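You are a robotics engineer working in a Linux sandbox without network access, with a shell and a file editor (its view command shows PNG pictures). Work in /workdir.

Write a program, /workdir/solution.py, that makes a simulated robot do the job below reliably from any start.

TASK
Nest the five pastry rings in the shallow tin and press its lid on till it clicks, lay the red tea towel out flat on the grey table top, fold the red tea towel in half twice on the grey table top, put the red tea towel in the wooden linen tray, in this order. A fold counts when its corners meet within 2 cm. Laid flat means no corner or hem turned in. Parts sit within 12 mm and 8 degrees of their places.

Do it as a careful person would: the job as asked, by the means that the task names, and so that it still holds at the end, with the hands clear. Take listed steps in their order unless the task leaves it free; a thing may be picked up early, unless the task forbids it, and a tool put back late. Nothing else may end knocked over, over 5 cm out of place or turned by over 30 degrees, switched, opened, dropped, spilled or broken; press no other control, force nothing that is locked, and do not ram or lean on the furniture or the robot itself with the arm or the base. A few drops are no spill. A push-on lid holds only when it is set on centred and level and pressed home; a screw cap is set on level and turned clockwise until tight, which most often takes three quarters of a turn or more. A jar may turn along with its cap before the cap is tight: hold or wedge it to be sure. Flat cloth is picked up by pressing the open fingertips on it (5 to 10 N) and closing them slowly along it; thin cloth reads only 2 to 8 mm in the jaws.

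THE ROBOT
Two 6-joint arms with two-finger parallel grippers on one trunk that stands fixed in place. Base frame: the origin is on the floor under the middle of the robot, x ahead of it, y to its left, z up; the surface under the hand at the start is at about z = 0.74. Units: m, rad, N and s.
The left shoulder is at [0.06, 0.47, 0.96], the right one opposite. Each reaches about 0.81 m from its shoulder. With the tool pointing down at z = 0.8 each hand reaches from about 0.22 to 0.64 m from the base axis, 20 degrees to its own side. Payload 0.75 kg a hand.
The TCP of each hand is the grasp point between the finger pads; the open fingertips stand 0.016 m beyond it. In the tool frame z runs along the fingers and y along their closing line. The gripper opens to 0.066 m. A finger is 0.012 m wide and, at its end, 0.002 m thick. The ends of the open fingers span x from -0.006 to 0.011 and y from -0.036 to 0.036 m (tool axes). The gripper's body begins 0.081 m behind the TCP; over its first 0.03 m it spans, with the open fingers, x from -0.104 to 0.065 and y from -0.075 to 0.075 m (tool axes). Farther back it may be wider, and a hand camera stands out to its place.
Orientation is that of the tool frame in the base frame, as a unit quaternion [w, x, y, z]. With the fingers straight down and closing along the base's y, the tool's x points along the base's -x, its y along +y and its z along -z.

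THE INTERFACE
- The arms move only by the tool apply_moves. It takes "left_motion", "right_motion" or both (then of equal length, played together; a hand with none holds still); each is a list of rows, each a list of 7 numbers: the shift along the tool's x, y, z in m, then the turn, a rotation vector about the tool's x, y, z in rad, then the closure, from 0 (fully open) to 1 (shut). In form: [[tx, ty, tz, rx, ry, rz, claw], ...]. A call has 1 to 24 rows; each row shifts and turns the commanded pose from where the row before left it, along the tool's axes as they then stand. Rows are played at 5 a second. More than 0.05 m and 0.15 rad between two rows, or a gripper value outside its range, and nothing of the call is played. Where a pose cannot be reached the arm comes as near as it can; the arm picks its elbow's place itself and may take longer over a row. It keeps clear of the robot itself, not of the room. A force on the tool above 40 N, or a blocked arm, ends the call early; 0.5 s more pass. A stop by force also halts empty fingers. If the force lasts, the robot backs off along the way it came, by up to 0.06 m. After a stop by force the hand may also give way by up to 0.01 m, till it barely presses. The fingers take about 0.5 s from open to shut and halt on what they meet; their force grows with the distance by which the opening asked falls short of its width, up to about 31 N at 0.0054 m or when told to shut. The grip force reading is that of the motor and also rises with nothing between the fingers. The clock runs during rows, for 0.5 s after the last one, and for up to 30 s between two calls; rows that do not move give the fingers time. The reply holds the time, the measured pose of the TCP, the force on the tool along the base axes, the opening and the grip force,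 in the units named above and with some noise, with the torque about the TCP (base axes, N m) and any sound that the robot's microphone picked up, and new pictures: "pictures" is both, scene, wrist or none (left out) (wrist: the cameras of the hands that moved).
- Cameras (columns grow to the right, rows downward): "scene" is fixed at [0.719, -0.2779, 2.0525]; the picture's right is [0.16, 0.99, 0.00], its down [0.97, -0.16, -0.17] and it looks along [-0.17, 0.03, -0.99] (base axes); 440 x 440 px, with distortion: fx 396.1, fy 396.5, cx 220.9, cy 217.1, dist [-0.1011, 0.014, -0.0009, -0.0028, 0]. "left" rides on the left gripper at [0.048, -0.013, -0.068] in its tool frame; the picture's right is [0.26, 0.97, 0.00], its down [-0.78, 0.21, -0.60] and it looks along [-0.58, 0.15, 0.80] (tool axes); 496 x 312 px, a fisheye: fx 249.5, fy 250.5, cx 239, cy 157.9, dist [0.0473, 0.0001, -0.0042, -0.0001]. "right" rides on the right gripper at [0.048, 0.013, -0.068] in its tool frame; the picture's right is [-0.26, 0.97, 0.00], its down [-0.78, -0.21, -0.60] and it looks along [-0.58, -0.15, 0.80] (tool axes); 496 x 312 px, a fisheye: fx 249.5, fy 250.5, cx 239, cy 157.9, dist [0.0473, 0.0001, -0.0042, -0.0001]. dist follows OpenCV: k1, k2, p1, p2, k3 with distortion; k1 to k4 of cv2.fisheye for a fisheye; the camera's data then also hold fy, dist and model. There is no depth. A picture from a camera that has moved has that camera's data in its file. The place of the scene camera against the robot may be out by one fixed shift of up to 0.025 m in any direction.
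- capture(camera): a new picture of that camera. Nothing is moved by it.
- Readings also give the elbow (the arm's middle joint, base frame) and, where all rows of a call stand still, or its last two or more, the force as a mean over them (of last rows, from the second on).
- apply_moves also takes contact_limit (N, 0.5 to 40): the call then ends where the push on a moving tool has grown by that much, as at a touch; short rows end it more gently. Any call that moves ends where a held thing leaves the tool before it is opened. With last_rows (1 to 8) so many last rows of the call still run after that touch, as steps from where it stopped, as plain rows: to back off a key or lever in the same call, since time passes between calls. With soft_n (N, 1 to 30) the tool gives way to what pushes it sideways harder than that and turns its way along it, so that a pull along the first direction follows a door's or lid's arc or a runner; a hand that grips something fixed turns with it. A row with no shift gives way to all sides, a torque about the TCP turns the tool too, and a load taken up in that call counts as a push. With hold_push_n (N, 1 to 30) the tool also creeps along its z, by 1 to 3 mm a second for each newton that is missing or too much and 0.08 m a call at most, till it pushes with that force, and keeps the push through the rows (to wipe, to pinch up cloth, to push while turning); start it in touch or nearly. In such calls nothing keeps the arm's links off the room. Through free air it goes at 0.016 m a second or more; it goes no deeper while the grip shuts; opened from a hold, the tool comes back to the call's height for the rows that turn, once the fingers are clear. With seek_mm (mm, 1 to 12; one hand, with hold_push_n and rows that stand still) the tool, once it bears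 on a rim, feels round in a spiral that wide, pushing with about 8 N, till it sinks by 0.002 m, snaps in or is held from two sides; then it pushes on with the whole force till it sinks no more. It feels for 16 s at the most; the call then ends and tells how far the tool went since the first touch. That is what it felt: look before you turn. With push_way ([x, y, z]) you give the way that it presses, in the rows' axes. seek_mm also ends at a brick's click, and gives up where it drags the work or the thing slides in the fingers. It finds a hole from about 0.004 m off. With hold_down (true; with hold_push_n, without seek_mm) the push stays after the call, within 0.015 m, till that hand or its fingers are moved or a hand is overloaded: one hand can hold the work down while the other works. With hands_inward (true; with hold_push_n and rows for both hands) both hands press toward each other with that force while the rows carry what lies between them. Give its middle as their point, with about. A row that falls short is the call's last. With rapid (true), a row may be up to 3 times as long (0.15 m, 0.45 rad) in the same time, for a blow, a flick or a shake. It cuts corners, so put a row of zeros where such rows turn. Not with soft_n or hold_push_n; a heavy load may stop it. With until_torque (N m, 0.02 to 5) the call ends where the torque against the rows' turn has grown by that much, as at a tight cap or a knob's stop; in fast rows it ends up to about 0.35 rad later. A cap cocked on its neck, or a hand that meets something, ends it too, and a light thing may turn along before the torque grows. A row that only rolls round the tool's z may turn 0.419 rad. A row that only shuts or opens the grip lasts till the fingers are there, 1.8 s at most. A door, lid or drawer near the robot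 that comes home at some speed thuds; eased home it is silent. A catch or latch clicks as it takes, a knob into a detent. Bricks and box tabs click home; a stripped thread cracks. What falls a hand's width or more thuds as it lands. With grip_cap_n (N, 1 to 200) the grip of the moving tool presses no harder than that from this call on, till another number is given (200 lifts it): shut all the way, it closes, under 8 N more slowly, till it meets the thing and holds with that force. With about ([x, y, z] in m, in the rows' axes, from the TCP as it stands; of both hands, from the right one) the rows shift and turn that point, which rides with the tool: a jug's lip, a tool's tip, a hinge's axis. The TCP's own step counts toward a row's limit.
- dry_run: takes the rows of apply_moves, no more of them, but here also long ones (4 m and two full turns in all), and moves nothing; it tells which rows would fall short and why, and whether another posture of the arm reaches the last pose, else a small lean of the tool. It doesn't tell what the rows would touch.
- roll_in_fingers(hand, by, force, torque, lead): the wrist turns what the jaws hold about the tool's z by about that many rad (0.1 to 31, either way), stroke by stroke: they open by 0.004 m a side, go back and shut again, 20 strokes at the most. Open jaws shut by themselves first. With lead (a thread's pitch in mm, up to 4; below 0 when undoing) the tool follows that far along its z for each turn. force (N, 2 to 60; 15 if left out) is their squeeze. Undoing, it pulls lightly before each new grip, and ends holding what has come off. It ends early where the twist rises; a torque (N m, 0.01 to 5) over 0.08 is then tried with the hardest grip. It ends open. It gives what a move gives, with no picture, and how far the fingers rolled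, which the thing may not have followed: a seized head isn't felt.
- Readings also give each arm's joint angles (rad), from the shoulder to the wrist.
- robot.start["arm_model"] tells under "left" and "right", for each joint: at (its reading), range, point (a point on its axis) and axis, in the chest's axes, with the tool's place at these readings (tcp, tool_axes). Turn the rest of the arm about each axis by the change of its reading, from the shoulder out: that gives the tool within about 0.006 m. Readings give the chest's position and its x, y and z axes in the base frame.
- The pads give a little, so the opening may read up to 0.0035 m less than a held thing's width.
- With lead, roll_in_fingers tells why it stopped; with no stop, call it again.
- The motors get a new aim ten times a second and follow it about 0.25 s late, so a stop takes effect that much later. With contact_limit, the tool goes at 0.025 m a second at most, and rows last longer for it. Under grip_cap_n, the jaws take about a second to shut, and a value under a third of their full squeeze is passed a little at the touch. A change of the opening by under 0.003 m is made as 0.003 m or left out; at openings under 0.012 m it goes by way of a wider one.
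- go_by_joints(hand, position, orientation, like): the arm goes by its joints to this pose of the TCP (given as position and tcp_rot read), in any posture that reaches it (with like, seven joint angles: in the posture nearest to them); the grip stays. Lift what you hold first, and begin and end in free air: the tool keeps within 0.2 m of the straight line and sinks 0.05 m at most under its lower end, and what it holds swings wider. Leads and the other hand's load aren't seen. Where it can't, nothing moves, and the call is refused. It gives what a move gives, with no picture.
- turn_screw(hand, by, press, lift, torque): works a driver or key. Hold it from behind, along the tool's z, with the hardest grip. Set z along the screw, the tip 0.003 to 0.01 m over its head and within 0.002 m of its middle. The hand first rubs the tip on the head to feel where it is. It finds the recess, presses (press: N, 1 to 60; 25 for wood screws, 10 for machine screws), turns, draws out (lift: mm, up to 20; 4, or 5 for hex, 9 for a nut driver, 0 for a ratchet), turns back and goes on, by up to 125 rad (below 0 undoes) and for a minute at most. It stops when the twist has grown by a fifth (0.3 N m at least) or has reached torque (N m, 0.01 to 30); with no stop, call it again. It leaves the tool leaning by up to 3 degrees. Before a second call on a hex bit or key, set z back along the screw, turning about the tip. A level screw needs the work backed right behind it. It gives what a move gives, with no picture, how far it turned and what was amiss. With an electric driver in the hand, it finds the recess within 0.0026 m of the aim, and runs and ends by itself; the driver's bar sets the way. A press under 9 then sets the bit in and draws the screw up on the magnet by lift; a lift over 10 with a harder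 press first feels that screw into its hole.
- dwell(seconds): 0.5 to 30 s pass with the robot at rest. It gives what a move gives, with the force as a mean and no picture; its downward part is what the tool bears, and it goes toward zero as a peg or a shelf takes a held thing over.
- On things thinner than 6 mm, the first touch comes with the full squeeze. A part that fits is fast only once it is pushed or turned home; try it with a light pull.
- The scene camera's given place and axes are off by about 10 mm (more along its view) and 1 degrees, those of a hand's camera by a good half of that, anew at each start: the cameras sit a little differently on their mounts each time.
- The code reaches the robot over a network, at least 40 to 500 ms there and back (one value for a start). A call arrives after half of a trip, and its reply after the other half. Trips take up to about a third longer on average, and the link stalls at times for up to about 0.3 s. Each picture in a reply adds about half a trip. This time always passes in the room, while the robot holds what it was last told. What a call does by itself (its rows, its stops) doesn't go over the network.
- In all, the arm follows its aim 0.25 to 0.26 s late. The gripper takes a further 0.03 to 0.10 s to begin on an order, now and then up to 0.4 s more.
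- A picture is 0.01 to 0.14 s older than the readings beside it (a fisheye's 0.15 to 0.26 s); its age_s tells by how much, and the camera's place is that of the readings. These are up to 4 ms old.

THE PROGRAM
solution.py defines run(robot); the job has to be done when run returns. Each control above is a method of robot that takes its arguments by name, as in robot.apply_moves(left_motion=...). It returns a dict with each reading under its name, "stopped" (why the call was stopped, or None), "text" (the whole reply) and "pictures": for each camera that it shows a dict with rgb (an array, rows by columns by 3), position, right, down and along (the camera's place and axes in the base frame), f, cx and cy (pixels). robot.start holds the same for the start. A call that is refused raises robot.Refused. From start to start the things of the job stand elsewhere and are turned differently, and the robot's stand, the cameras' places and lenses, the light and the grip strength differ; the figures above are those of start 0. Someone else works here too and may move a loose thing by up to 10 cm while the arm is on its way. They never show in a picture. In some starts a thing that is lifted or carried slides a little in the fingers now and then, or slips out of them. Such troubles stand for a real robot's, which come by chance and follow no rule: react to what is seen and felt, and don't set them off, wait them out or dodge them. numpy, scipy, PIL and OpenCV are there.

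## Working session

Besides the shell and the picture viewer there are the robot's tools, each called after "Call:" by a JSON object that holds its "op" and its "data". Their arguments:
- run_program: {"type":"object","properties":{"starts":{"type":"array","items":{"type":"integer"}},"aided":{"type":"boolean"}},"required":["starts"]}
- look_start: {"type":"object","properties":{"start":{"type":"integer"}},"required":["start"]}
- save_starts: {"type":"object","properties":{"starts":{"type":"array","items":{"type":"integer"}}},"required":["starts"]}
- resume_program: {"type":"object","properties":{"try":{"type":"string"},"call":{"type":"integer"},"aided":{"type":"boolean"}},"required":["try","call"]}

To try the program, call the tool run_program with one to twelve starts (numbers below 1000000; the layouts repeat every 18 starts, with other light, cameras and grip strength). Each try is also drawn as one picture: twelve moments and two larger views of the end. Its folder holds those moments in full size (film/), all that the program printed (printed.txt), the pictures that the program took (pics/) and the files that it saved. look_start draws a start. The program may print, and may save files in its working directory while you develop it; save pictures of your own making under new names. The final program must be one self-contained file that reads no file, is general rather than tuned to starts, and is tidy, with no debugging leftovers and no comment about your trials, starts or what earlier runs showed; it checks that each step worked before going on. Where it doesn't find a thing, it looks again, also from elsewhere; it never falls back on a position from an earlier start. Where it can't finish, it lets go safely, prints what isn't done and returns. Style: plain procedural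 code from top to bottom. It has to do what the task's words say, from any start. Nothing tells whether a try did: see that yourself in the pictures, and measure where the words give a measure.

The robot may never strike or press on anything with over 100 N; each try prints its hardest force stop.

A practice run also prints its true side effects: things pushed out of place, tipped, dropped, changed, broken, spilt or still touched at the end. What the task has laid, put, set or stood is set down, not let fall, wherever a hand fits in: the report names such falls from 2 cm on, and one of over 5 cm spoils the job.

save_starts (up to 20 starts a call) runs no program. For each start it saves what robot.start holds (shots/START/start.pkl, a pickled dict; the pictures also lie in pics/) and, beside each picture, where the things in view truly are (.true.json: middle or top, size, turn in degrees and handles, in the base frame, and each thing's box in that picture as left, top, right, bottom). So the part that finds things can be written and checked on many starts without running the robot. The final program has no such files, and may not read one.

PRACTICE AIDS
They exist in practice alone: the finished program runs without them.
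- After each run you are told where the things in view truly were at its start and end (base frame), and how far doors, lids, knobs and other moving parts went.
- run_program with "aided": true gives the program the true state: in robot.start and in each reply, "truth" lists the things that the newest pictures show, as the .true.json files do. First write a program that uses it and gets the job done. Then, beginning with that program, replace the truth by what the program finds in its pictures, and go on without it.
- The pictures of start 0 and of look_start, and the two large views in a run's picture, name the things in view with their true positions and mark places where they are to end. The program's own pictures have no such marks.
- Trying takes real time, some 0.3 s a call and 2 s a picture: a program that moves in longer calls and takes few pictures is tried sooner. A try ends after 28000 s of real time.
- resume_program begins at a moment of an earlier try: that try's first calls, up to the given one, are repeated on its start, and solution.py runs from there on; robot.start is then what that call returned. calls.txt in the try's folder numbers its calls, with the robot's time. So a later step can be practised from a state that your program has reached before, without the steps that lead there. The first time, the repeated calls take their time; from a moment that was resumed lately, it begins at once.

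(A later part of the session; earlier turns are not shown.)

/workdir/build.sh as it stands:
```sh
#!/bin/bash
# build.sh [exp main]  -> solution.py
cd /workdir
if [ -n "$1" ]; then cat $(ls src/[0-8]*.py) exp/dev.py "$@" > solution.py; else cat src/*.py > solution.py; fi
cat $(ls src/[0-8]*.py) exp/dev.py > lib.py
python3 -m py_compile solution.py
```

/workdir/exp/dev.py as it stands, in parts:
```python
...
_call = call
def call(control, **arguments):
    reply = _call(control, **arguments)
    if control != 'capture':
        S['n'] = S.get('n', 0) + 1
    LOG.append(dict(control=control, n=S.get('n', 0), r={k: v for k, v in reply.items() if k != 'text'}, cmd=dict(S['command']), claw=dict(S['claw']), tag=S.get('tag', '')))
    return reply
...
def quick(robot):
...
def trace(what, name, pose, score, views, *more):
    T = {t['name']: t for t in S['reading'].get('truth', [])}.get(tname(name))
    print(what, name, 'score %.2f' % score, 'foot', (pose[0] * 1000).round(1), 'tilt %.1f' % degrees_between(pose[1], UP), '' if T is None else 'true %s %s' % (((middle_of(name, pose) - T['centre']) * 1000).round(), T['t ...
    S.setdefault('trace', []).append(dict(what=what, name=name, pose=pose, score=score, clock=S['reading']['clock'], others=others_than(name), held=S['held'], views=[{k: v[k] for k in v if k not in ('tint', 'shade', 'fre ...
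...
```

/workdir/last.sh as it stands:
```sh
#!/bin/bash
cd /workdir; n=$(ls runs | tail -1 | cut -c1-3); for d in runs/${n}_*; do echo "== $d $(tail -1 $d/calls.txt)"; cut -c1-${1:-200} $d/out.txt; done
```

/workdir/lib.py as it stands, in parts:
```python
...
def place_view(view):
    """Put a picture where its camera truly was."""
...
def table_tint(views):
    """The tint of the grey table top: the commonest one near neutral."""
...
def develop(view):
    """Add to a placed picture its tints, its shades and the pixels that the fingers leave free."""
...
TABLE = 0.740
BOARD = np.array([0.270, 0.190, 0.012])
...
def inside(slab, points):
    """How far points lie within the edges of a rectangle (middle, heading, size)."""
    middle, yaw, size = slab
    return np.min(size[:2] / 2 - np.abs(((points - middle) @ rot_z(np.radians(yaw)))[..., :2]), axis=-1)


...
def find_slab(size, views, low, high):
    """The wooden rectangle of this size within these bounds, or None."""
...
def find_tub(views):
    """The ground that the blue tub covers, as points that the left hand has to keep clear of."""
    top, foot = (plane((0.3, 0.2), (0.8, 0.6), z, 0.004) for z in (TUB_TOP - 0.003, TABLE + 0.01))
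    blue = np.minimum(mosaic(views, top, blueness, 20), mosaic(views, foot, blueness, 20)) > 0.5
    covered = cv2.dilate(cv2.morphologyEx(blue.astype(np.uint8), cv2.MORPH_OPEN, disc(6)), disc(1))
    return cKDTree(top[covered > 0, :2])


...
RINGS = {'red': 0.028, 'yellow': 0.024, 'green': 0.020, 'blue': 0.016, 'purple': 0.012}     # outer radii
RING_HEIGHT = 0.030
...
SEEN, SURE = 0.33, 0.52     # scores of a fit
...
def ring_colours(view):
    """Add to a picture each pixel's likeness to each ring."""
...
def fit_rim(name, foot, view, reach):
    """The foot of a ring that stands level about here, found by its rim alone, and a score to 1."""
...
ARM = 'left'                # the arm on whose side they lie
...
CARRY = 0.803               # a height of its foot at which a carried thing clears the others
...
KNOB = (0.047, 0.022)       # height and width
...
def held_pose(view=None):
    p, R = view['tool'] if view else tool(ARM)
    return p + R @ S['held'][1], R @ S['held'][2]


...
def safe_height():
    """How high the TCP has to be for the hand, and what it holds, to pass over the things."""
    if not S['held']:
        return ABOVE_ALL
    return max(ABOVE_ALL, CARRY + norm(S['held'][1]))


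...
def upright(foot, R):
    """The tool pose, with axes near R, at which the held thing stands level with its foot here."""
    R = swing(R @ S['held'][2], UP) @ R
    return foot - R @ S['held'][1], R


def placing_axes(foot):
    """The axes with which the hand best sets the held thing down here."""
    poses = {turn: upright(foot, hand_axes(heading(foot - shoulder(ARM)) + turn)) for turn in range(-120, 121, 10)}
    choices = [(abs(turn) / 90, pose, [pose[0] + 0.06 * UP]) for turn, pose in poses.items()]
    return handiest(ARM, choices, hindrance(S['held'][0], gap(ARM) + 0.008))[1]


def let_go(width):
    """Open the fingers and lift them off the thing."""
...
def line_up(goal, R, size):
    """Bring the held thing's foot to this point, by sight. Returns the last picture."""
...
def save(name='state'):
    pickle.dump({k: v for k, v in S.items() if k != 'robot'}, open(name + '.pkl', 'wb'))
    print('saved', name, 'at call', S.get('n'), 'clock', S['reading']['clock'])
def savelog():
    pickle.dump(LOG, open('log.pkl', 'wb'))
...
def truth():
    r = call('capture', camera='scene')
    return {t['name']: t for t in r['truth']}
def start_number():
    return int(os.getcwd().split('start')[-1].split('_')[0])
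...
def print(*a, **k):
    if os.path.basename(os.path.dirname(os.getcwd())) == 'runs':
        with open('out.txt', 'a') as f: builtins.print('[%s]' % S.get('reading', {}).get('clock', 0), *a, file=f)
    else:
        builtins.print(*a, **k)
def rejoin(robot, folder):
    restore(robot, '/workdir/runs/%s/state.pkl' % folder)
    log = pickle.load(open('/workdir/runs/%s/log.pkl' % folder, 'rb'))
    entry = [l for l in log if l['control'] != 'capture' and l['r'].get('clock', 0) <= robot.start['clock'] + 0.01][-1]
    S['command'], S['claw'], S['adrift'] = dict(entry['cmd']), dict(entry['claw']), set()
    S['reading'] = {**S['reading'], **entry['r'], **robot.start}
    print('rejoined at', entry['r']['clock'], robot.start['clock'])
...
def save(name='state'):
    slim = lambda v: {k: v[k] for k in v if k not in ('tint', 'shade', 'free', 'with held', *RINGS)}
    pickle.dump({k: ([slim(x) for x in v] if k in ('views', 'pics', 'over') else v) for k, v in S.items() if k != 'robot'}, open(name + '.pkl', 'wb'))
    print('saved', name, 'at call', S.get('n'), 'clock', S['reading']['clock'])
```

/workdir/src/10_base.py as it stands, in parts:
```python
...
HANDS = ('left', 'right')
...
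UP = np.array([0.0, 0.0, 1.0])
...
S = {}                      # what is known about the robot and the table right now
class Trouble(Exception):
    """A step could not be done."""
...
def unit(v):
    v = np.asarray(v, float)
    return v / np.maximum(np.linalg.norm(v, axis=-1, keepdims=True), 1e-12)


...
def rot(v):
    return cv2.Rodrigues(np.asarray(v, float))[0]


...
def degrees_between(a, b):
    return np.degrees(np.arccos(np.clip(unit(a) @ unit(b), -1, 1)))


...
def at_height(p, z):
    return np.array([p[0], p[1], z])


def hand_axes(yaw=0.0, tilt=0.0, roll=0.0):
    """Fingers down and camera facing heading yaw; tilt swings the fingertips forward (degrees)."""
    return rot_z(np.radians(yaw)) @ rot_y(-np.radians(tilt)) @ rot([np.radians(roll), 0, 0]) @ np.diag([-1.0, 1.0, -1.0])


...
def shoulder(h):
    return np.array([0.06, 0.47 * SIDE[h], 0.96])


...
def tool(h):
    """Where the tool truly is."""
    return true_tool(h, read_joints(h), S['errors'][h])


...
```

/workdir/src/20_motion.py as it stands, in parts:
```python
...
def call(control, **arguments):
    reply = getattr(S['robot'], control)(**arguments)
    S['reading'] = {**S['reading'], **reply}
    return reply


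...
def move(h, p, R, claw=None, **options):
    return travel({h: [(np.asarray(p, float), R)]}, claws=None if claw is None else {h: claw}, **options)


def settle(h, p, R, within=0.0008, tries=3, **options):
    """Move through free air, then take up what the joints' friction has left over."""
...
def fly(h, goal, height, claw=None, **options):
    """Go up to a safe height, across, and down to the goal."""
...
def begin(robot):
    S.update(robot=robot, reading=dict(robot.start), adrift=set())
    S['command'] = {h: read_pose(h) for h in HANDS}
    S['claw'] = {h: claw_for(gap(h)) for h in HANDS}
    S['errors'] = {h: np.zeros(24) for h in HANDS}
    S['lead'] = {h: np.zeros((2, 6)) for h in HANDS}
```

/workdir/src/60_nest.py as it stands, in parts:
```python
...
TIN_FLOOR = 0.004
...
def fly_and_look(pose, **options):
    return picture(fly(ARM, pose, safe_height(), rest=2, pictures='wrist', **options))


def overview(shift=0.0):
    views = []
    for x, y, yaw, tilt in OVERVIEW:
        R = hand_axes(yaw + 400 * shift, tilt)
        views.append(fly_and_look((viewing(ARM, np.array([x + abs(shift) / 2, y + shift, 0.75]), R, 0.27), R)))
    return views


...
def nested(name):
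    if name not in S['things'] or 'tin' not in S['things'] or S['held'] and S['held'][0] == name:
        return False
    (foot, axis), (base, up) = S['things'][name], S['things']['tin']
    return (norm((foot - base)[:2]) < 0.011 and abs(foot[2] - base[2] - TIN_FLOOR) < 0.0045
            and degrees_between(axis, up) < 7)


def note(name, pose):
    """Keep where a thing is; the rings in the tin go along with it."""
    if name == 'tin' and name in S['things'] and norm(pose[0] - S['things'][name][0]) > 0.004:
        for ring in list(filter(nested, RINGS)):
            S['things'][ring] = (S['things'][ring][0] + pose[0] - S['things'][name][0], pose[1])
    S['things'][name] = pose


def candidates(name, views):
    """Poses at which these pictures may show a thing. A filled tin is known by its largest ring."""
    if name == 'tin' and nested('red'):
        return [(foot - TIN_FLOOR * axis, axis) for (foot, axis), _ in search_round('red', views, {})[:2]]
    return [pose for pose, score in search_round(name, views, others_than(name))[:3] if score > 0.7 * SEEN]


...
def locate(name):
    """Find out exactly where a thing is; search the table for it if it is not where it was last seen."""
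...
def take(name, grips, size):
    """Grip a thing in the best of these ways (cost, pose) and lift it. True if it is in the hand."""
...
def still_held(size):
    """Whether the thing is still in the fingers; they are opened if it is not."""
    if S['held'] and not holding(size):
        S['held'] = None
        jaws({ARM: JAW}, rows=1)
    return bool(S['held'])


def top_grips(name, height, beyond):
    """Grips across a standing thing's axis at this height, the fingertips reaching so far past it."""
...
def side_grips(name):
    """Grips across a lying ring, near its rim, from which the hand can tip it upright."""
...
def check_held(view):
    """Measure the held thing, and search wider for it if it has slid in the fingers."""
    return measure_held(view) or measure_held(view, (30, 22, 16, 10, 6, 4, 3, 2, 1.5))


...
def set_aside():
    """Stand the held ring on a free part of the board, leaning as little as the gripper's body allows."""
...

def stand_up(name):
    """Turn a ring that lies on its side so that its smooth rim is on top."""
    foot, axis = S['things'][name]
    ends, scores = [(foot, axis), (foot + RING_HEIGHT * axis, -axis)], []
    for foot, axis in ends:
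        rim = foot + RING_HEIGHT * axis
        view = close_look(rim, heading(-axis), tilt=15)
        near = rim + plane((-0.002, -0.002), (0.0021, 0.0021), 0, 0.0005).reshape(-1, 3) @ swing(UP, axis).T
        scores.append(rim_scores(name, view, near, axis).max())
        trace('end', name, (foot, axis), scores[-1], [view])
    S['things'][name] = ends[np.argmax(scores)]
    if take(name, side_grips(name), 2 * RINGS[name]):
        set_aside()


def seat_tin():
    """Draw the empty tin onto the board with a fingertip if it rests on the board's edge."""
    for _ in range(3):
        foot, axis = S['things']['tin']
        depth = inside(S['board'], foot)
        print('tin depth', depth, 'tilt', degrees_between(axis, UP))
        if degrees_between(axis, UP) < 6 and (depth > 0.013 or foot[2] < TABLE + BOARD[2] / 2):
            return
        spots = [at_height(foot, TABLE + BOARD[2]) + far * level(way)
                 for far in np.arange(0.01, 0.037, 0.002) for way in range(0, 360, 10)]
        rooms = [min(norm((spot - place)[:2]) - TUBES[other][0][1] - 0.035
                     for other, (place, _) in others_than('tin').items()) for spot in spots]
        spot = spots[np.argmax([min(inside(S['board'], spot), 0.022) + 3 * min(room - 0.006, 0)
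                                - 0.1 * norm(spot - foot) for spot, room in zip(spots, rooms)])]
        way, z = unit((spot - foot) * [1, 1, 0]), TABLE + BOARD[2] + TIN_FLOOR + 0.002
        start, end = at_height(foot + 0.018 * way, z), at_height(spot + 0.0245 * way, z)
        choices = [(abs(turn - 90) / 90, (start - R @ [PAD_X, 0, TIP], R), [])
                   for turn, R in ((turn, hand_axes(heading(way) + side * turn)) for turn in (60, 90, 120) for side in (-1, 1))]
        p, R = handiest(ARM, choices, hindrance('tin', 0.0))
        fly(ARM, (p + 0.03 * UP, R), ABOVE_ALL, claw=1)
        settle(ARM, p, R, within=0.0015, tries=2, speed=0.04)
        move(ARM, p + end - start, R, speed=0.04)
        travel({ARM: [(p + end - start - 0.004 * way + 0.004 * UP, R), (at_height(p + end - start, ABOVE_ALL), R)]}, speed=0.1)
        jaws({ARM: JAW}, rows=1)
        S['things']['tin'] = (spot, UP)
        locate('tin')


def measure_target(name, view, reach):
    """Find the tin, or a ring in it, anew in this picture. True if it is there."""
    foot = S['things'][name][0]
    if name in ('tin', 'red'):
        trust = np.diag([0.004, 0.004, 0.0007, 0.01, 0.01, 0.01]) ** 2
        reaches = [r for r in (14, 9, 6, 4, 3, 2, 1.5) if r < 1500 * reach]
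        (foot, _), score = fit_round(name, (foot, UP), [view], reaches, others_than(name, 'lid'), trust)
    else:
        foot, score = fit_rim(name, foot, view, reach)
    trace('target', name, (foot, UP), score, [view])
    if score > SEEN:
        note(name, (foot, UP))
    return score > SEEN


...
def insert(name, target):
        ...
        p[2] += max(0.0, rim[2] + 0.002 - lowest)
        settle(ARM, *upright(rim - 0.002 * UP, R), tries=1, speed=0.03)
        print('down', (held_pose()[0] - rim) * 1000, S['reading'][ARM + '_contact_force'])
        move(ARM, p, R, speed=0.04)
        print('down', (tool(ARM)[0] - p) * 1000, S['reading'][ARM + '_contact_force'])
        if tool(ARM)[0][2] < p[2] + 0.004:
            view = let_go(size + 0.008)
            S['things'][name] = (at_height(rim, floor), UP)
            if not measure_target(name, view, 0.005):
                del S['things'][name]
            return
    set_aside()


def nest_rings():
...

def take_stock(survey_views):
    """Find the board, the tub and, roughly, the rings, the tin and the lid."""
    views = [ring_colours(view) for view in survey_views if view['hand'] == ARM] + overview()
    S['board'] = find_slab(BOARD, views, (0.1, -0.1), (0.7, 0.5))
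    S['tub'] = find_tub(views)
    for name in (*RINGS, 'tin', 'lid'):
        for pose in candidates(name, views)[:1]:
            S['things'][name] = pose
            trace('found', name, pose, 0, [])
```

View /workdir/v/a.png

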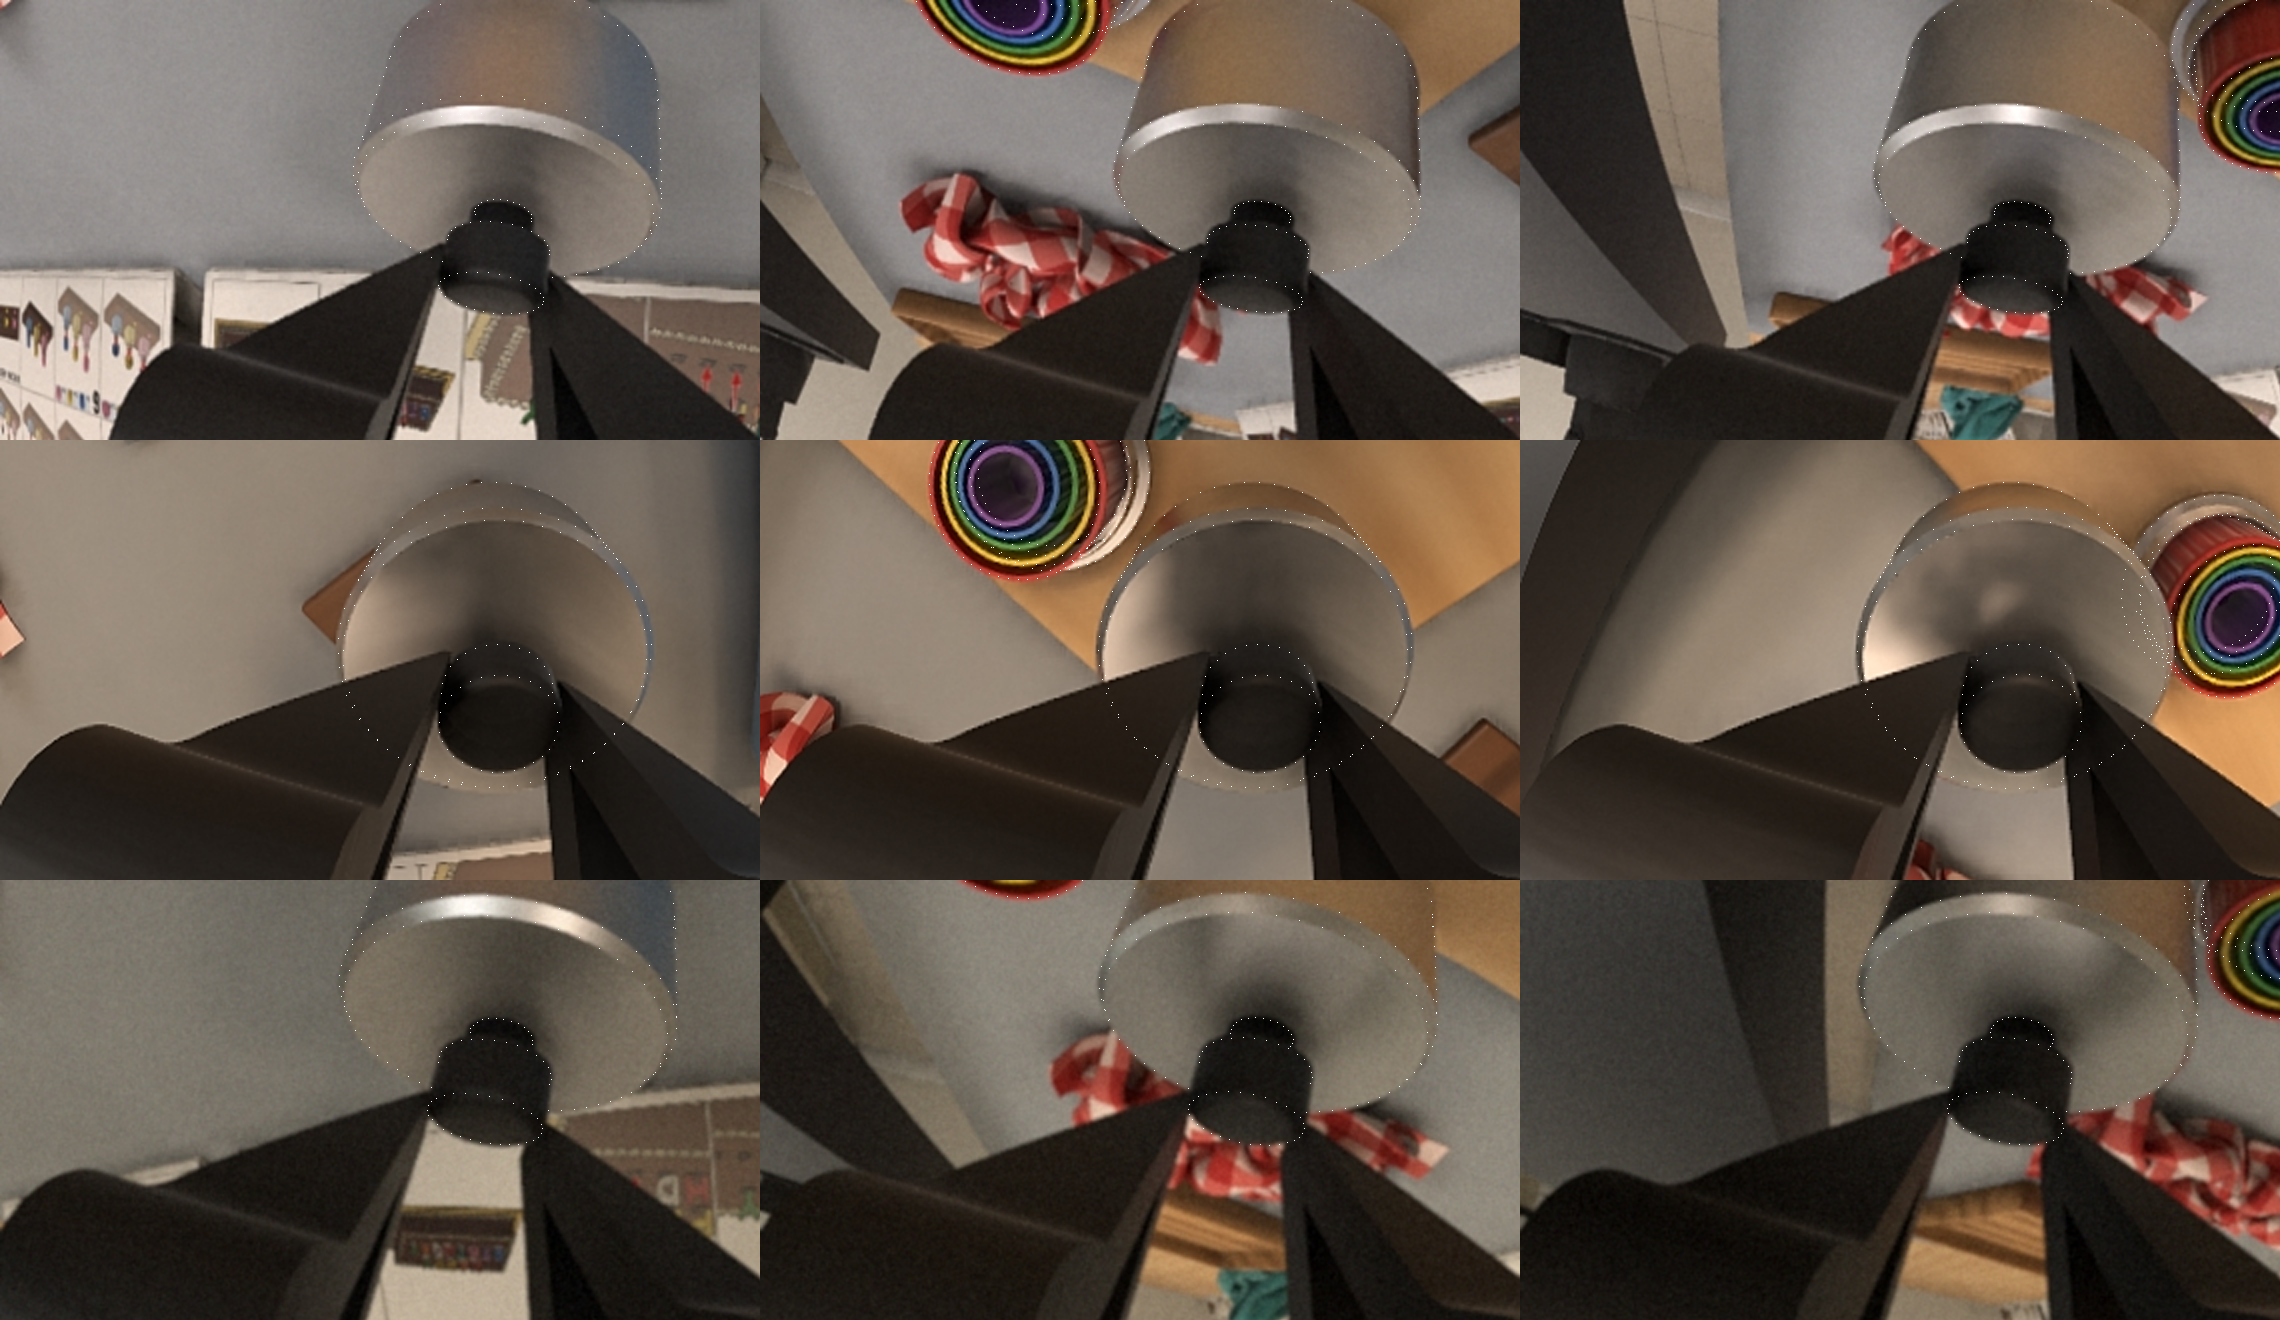

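```bash
cd /workdir
tail -3 runs/066_start46/calls.txt; cat > exp/e44.py <<'E'
import traceback
KNOWN = None
def extra(reply):
    return {k: v for k, v in reply.items() if not k.startswith(('left_', 'right_')) and k not in ('text', 'pictures', 'truth', 'clock', 'chest position', 'chest axes') and v is not None}
def state(tag):
    T = truth(); l, t = T.get('deep tin lid'), T.get('shallow tin')
    print(tag, 'true lid', l and (l['centre'], l['tilt']), 'tin', t and (t['centre'], t['tilt']))
def run(robot):
    rejoin(robot, '066_start%d' % start_number())
    try:
        tin = S['things']['tin'][0]; red = S['things']['red'][0]
        R = placing_axes(tin)
        mid = (tin + red) / 2
        fly(ARM, upright(at_height(mid, CARRY), R), safe_height())
        line_up(at_height(mid, red[2] + RING_HEIGHT + 0.005), R, KNOB[1])
        state('over')
        for z in (0.030, 0.018):
            goal = at_height(mid if z > 0.02 else tin, tin[2] + z)
            settle(ARM, *upright(goal, R), tries=2, speed=0.03)
            print('down', (held_pose()[0] - goal) * 1000, S['reading'][ARM + '_contact_force']); state(z)
        for z in np.arange(0.014, -0.030, -0.003):
            reply = move(ARM, *upright(tin + z * UP, R), speed=0.03, rest=1)
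            print('z %.3f' % z, (held_pose()[0] - tin) * 1000, S['reading'][ARM + '_contact_force'], extra(reply)); state('')
            if S['reading'][ARM + '_contact_force'][2] > 30 or reply['stopped']: break
        print(reply['text'])
        move(ARM, *tool(ARM), speed=0.05)
        let_go(KNOB[1] + 0.015)
        state('end')
    except Exception:
        print(traceback.format_exc())
    save(); savelog()
E
./build.sh exp/e44.py
```

```text
118 242.5 s capture
119 245.9 s apply_moves
120 248.4 s apply_moves
```

Call:
{"op": "resume_program", "data": {"try": "066_start46", "call": 119, "aided": true}}

```text
start 46: the program ran to its end; ended at 289 s after 46 calls; force stops 0; side effects: none; picture: runs/067_start46/film.png
truly, at the start (base frame, m): shallow tin middle [0.297, 0.083, 0.757], turned -64.0 degrees; purple pastry ring middle [0.306, 0.219, 0.767], turned -155.0 degrees; blue pastry ring middle [0.301, 0.168, 0.767], turned -133.0 degrees; green pastry ring middle [0.281, 0.278, 0.767], turned -109.0 degrees; yellow pastry ring middle [0.389, 0.269, 0.767], turned 112.0 degrees; red pastry ring middle [0.476, 0.136, 0.767], turned -92.0 degrees; deep tin lid middle [0.636, 0.139, 0.773], turned -176.0 degrees; red tea towel middle [0.437, -0.121, 0.757], its own corners [[0.315, -0.048, 0.77], [0.35, -0.241, 0.741], [0.578, -0.209, 0.755], [0.561, -0.054, 0.741]], 25% lying open; grey table top top [0.598, -0.123, 0.74], turned -90.0 degrees; linen tray top [0.455, -0.428, 0.746], turned -114.0 degrees; pastry board middle [0.382, 0.183, 0.746], turned -92.0 degrees; wooden linen tray middle [0.455, -0.428, 0.757], turned -114.0 degrees
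truly, at the end (base frame, m): shallow tin middle [0.316, 0.106, 0.759], turned -68.0 degrees; deep tin lid middle [0.316, 0.106, 0.784], turned 127.0 degrees; red tea towel middle [0.437, -0.121, 0.757], its own corners [[0.315, -0.048, 0.77], [0.35, -0.241, 0.741], [0.578, -0.209, 0.755], [0.561, -0.054, 0.741]], 25% lying open; grey table top top [0.598, -0.123, 0.74], turned -90.0 degrees; linen tray top [0.455, -0.428, 0.746], turned -114.0 degrees; pastry board middle [0.382, 0.183, 0.746], turned -91.0 degrees; wooden linen tray middle [0.455, -0.428, 0.757], turned -114.0 degrees; wooden coaster middle [0.61, 0.194, 0.744], turned -70.0 degrees; blue washing tub middle [0.645, 0.383, 0.772], turned -92.0 degrees
```

```bash
cd /workdir; ./last.sh 600
```

```text
== runs/067_start46 165 288.5 s capture
[245.9] rejoined at 245.9 245.9
[249.4] held lid score 0.54 foot [313.5 113.2 790.3] tilt 0.6 true [ 2. -4. -1.] 0 [0.0394 0.0023 0.0517] [-0.6254 -0.0185 -0.7801]
[250.7] held lid score 0.55 foot [313.6 110.7 789.8] tilt 0.4 true [ 2. -4. -0.] 1 [0.0394 0.0022 0.0518] [-0.6252 -0.0179 -0.7803]
[251.9] held lid score 0.55 foot [312.5 109.7 788.9] tilt 0.0 true [ 2. -4. -1.] 1 [0.0394 0.0022 0.0519] [-0.6235 -0.0151 -0.7817]
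[251.9] off [-0.6594  0.8051 -1.4771]
[251.9] over true lid ([0.311, 0.114, 0.816], 1) tin ([0.312, 0.11, 0.759], 0)
[255.0] down [-0.0746  0.7426 -0.6592] [-4.3, 2.0, -1.0]
[255.0] 0.03 true lid ([0.311, 0.114, 0.807], 1) tin ([0.312, 0.11, 0.759], 0)
[258.8] down [-1.0315  1.5671 -0.8006] [-1.5, 2.5, -3.6]
[258.8] 0.018 true lid ([0.31, 0.114, 0.795], 1) tin ([0.311, 0.112, 0.759], 0)
[260.9] z 0.014 [-1.5277  1.4369 13.453 ] [0.5, -1.4, 3.2] {"left joints allow a turn about the tool's z of": [1.047, -4.887]}
[260.9]  true lid ([0.31, 0.114, 0.792], 1) tin ([0.311, 0.112, 0.759], 0)
[262.5] z 0.011 [-0.448   0.8263 10.7333] [-4.2, 3.1, 2.7] {"left joints allow a turn about the tool's z of": [1.047, -4.887]}
[262.5]  true lid ([0.311, 0.113, 0.789], 2) tin ([0.311, 0.113, 0.759], 0)
[263.9] z 0.008 [ 0.8002 -0.6118  8.2117] [-1.2, 0.8, 2.7] {"left joints allow a turn about the tool's z of": [1.047, -4.887]}
[263.9]  true lid ([0.312, 0.112, 0.786], 2) tin ([0.312, 0.111, 0.759], 0)
[265.6] z 0.005 [ 1.0466 -0.8517  7.3907] [0.8, -1.9, 5.4] {"left joints allow a turn about the tool's z of": [1.047, -4.887]}
[265.6]  true lid ([0.312, 0.112, 0.785], 1) tin ([0.312, 0.111, 0.759], 0)
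[266.9] z 0.002 [ 1.002  -1.6438  6.9779] [-1.1, 0.5, 8.3] {"left joints allow a turn about the tool's z of": [1.047, -4.887]}
[266.9]  true lid ([0.312, 0.112, 0.785], 0) tin ([0.312, 0.111, 0.759], 0)
[268.5] z -0.001 [ 2.1427 -4.1915  6.6206] [-4.0, 4.1, 8.8] {"left joints allow a turn about the tool's z of": [1.047, -5.061]}
[268.5]  true lid ([0.313, 0.11, 0.785], 1) tin ([0.312, 0.111, 0.759], 0)
[270.4] z -0.004 [ 3.1165 -5.0958  5.8093] [0.3, 0.2, 12.4] {"left joints allow a turn about the tool's z of": [1.047, -5.061], 'heard': 'snap'}
[270.4]  true lid ([0.313, 0.109, 0.784], 0) tin ([0.313, 0.11, 0.759], 0)
[271.8] z -0.007 [ 3.2587 -5.5495  5.716 ] [-2.7, 3.1, 15.2] {"left joints allow a turn about the tool's z of": [1.047, -5.061]}
[271.8]  true lid ([0.314, 0.109, 0.784], 0) tin ([0.314, 0.109, 0.759], 0)
[273.2] z -0.010 [ 3.5778 -6.884   5.1008] [-2.4, 4.1, 19.3] {"left joints allow a turn about the tool's z of": [1.047, -5.061]}
[273.2]  true lid ([0.314, 0.109, 0.784], 1) tin ([0.314, 0.109, 0.759], 0)
[274.7] z -0.013 [ 4.0877 -8.2974  3.4161] [-4.4, 3.1, 21.0] {"left joints allow a turn about the tool's z of": [0.873, -5.061]}
[274.7]  true lid ([0.314, 0.108, 0.784], 0) tin ([0.314, 0.109, 0.759], 0)
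[276.1] z -0.016 [ 4.3401 -9.2395  2.8191] [-6.7, 5.6, 23.1] {"left joints allow a turn about the tool's z of": [0.873, -5.061]}
[276.1]  true lid ([0.315, 0.108, 0.784], 1) tin ([0.315, 0.108, 0.759], 1)
[277.6] z -0.019 [  5.3214 -10.5533   2.1345] [-6.9, 6.2, 27.3] {"left joints allow a turn about the tool's z of": [0.873, -5.061]}
[277.6]  true lid ([0.315, 0.107, 0.784], 1) tin ([0.315, 0.107, 0.759], 1)
[279.0] z -0.022 [  5.8867 -11.6782   0.942 ] [-4.3, 5.3, 26.2] {"left joints allow a turn about the tool's z of": [0.873, -5.061]}
[279.0]  true lid ([0.316, 0.107, 0.784], 1) tin ([0.316, 0.107, 0.759], 1)
[280.5] z -0.025 [  6.6234 -12.6997  -0.5704] [-4.6, 5.1, 26.4] {"left joints allow a turn about the tool's z of": [0.873, -5.236]}
[280.5]  true lid ([0.316, 0.106, 0.784], 1) tin ([0.316, 0.106, 0.759], 1)
[281.9] z -0.028 [  6.8808 -13.551   -3.5088] [-3.7, 3.2, 26.9] {"left joints allow a turn about the tool's z of": [0.873, -5.236]}
[281.9]  true lid ([0.316, 0.106, 0.784], 0) tin ([0.316, 0.106, 0.758], 0)
[281.9] clock: 281.9
left_position: [0.3102, 0.0973, 0.811]
left_tcp_rot: [0.258, 0.653, 0.671, -0.238]
left_contact_force: [-3.7, 3.2, 26.9]
left_ft_torque: [-0.05, 0.25, -0.17]
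left_finger_gap: 0.0201
left_grip_force: 32.9
left_joint angles: [0.782, 0.415, 0.0, 2.135, 1.531, 0.457, -2.152]
left_elbow: [0.1841, 0.346, 1.2108]
right_position: [0.2936, -0.3441, 1.0001]
right_tcp_rot: [-0.014, -0.098, 0.994, 0.049]
right_contact_force: [0.9, -0.4, 0.5]
right_ft_torque: [-0.01, -0.03, -0.02]
right_finger_gap: 0.066
right_grip_force: 0.0
right_joint angles: [0.417, -0.291, 0.0, 2.082, 0.106, 1.347, 0.195]
right_elbow: [0.0339, -0.482, 1.2642]
left joints allow a turn about the tool's z of: [0.873, -5.236]
chest position: [-0.0001, 0.0, 0.9598]
chest axes: [[1.0, 0.0, 0.0003], [0.0, 1.0, 0.0001], [-0.0003, -0.0001, 1.0]]
[288.4] end true lid ([0.316, 0.106, 0.784], 0) tin ([0.316, 0.106, 0.759], 0)
[288.4] saved state at call 146 clock 288.4
```

```bash
cd /workdir && python3 - <<'E'
s=open('src/20_motion.py').read()
s=s.replace("""    S['reading'] = {**S['reading'], **reply}
    return reply""","""    S['reading'] = {**S['reading'], **reply}
    S['heard'] += str(reply.get('heard') or '')
    return reply""")
s=s.replace("adrift=set())","adrift=set(), heard='', held=None, things={})")
open('src/20_motion.py','w').write(s)
s=open('src/60_nest.py').read()
a=s.index('def stand_up'); b=s.index('def seat_tin')
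s=s[:a]+'''def stand_up(name):
    """Set up a ring that lies on its side. One that has toppled off the board has its foot toward the board."""
    foot, axis = S['things'][name]
    depths = [inside(S['board'], foot + along * axis) for along in (0, RING_HEIGHT)]
    if depths[1] > depths[0]:
        S['things'][name] = (foot + RING_HEIGHT * axis, -axis)
    if take(name, side_grips(name), 2 * RINGS[name]):
        set_aside()


'''+s[b:]
s=s.replace("""            and degrees_between(axis, up) < 7)""","""            and degrees_between(axis, up) < (7 if name == 'red' else 20))""")
s=s.replace("""        foot, score = fit_rim(name, foot, view, reach)
""","""        foot, score = fit_rim(name, foot, view, reach)
        if score < SEEN:
            return measure_target('red', view, 0.003) and nested(name)
""")
s=s.replace("""            if not measure_target(name, view, 0.005):
                del S['things'][name]
""","""            if not measure_target(name, view, 0.005):
                locate('tin' if name != 'red' else name)
""")
a=s.index('def take_stock')
s=s[:a]+'''def press_lid(R):
    """Lower the held lid over the rings onto the tin and press it home. True if it snaps."""
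    tin, ring = S['things']['tin'][0], S['things']['red'][0]
    line_up(at_height((tin + ring) / 2, ring[2] + RING_HEIGHT + 0.005), R, KNOB[1])
    if not still_held(KNOB[1]):
        return False
    settle(ARM, *upright(at_height((tin + ring) / 2, ring[2] + RING_HEIGHT - 0.004), R), tries=1, speed=0.03)
    settle(ARM, *upright(tin + 0.017 * UP, R), tries=2, speed=0.03)
    S['heard'] = ''
    for z in np.arange(0.011, -0.03, -0.003):
        snapped = 'snap' in S['heard']
        move(ARM, *upright(tin + z * UP, R), speed=0.03)
        print('press', (held_pose()[0] - tin) * 1000, S['reading'][ARM + '_contact_force'], S['heard'])
        pushing = S['reading'][ARM + '_contact_force'][2]
        if snapped or ARM in S['adrift'] or pushing > (30 if held_pose()[0][2] < tin[2] + 0.012 else 14):
            break
    move(ARM, *tool(ARM), speed=0.05)
    return 'snap' in S['heard']


def close_tin():
    for _ in range(5):
        if not S['held']:
            locate('tin')
            locate('lid')
            if S['things']['lid'][1][2] < 0.7 or not take('lid', top_grips('lid', KNOB[0], 0.005), KNOB[1]):
                continue
        tin = S['things']['tin'][0]
        R = placing_axes(tin)
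        ahead = unit(-R[:, 0] * [1, 1, 0])
        view = fly_and_look(upright(at_height(tin, CARRY) - 0.07 * R[:, 1] - 0.015 * ahead, R))
        if not still_held(KNOB[1]):
            continue
        check_held(view)
        if not measure_target('red', view, 0.008):
            locate('tin')
            continue
        if not measure_target('tin', view, 0.003):
            note('tin', (S['things']['red'][0] - TIN_FLOOR * UP, UP))
        fly(ARM, upright(at_height(S['things']['tin'][0], CARRY), R), safe_height())
        if press_lid(R):
            let_go(KNOB[1] + 0.015)
            return
    raise Trouble('the lid would not snap on')


def level_frame(views):
    """Tip the arms' frame about the shoulders until the things on the board stand at the board's height."""
    feet = np.array([foot for foot, axis in S['things'].values() if axis[2] > 0.99 and inside(S['board'], foot) > 0.005])
    if len(feet):
        ahead = feet[:, 0] - shoulder(ARM)[0]
        turn = np.array([0.0, np.clip(np.median((feet[:, 2] - TABLE - BOARD[2]) / ahead), -0.03, 0.03), 0.0])
        print('level', turn)
        for h in HANDS:
            S['errors'][h][15:18] += turn
        for name, (foot, axis) in S['things'].items():
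            S['things'][name] = (shoulder(ARM) + rot(turn) @ (foot - shoulder(ARM)), rot(turn) @ axis)
        for view in views:
            place_view(view)


def take_stock(survey_views):
    """Find the board, the tub and, roughly, the rings, the tin and the lid."""
    views = [ring_colours(view) for view in survey_views if view['hand'] == ARM]
    for shift in (0.0, 0.05, -0.05):
        views += overview(shift)
        S['board'] = find_slab(BOARD, views, (0.1, -0.1), (0.7, 0.5))
        if S['board']:
            break
    else:
        raise Trouble('the pastry board was not found')
    for name in (*RINGS, 'tin', 'lid'):
        for pose in candidates(name, views)[:1]:
            S['things'][name] = pose
    level_frame(views + survey_views)
    S['board'] = find_slab(BOARD, views, (0.1, -0.1), (0.7, 0.5)) or S['board']
    S['tub'] = find_tub(views)
    for name, pose in S['things'].items(): trace('found', name, pose, 0, [])
'''
open('src/60_nest.py','w').write(s)
s=open('exp/dev.py').read()
s=s.replace("""    reply = _call(control, **arguments)
""","""    if S['reading']['clock'] > S.get('limit', 1e9): raise RuntimeError('time limit')
    S.setdefault('heard', '')
    reply = _call(control, **arguments)
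    if reply.get('heard'): print('HEARD', reply['heard'])
""")
open('exp/dev.py','w').write(s)
E
cat > exp/e43.py <<'E'
import traceback
def prepare(robot):
    quick(robot)
    S['grey'] = {h: table_tint([v for v in S['views'] if v['hand'] == h]) for h in HANDS}
    for v in S['views']: develop(v)
def run(robot):
    prepare(robot); S['limit'] = 400
    try:
        fly('right', (np.array([0.3, -0.35, 1.0]), hand_axes(20)), 1.0, claw=0)
        take_stock(S['views'])
        locate('tin')
        seat_tin()
        nest_rings()
        close_tin()
        print('DONE')
    except Exception:
        print(traceback.format_exc())
    save(); savelog()
E
./build.sh exp/e43.py
```

```text
(no output)
```

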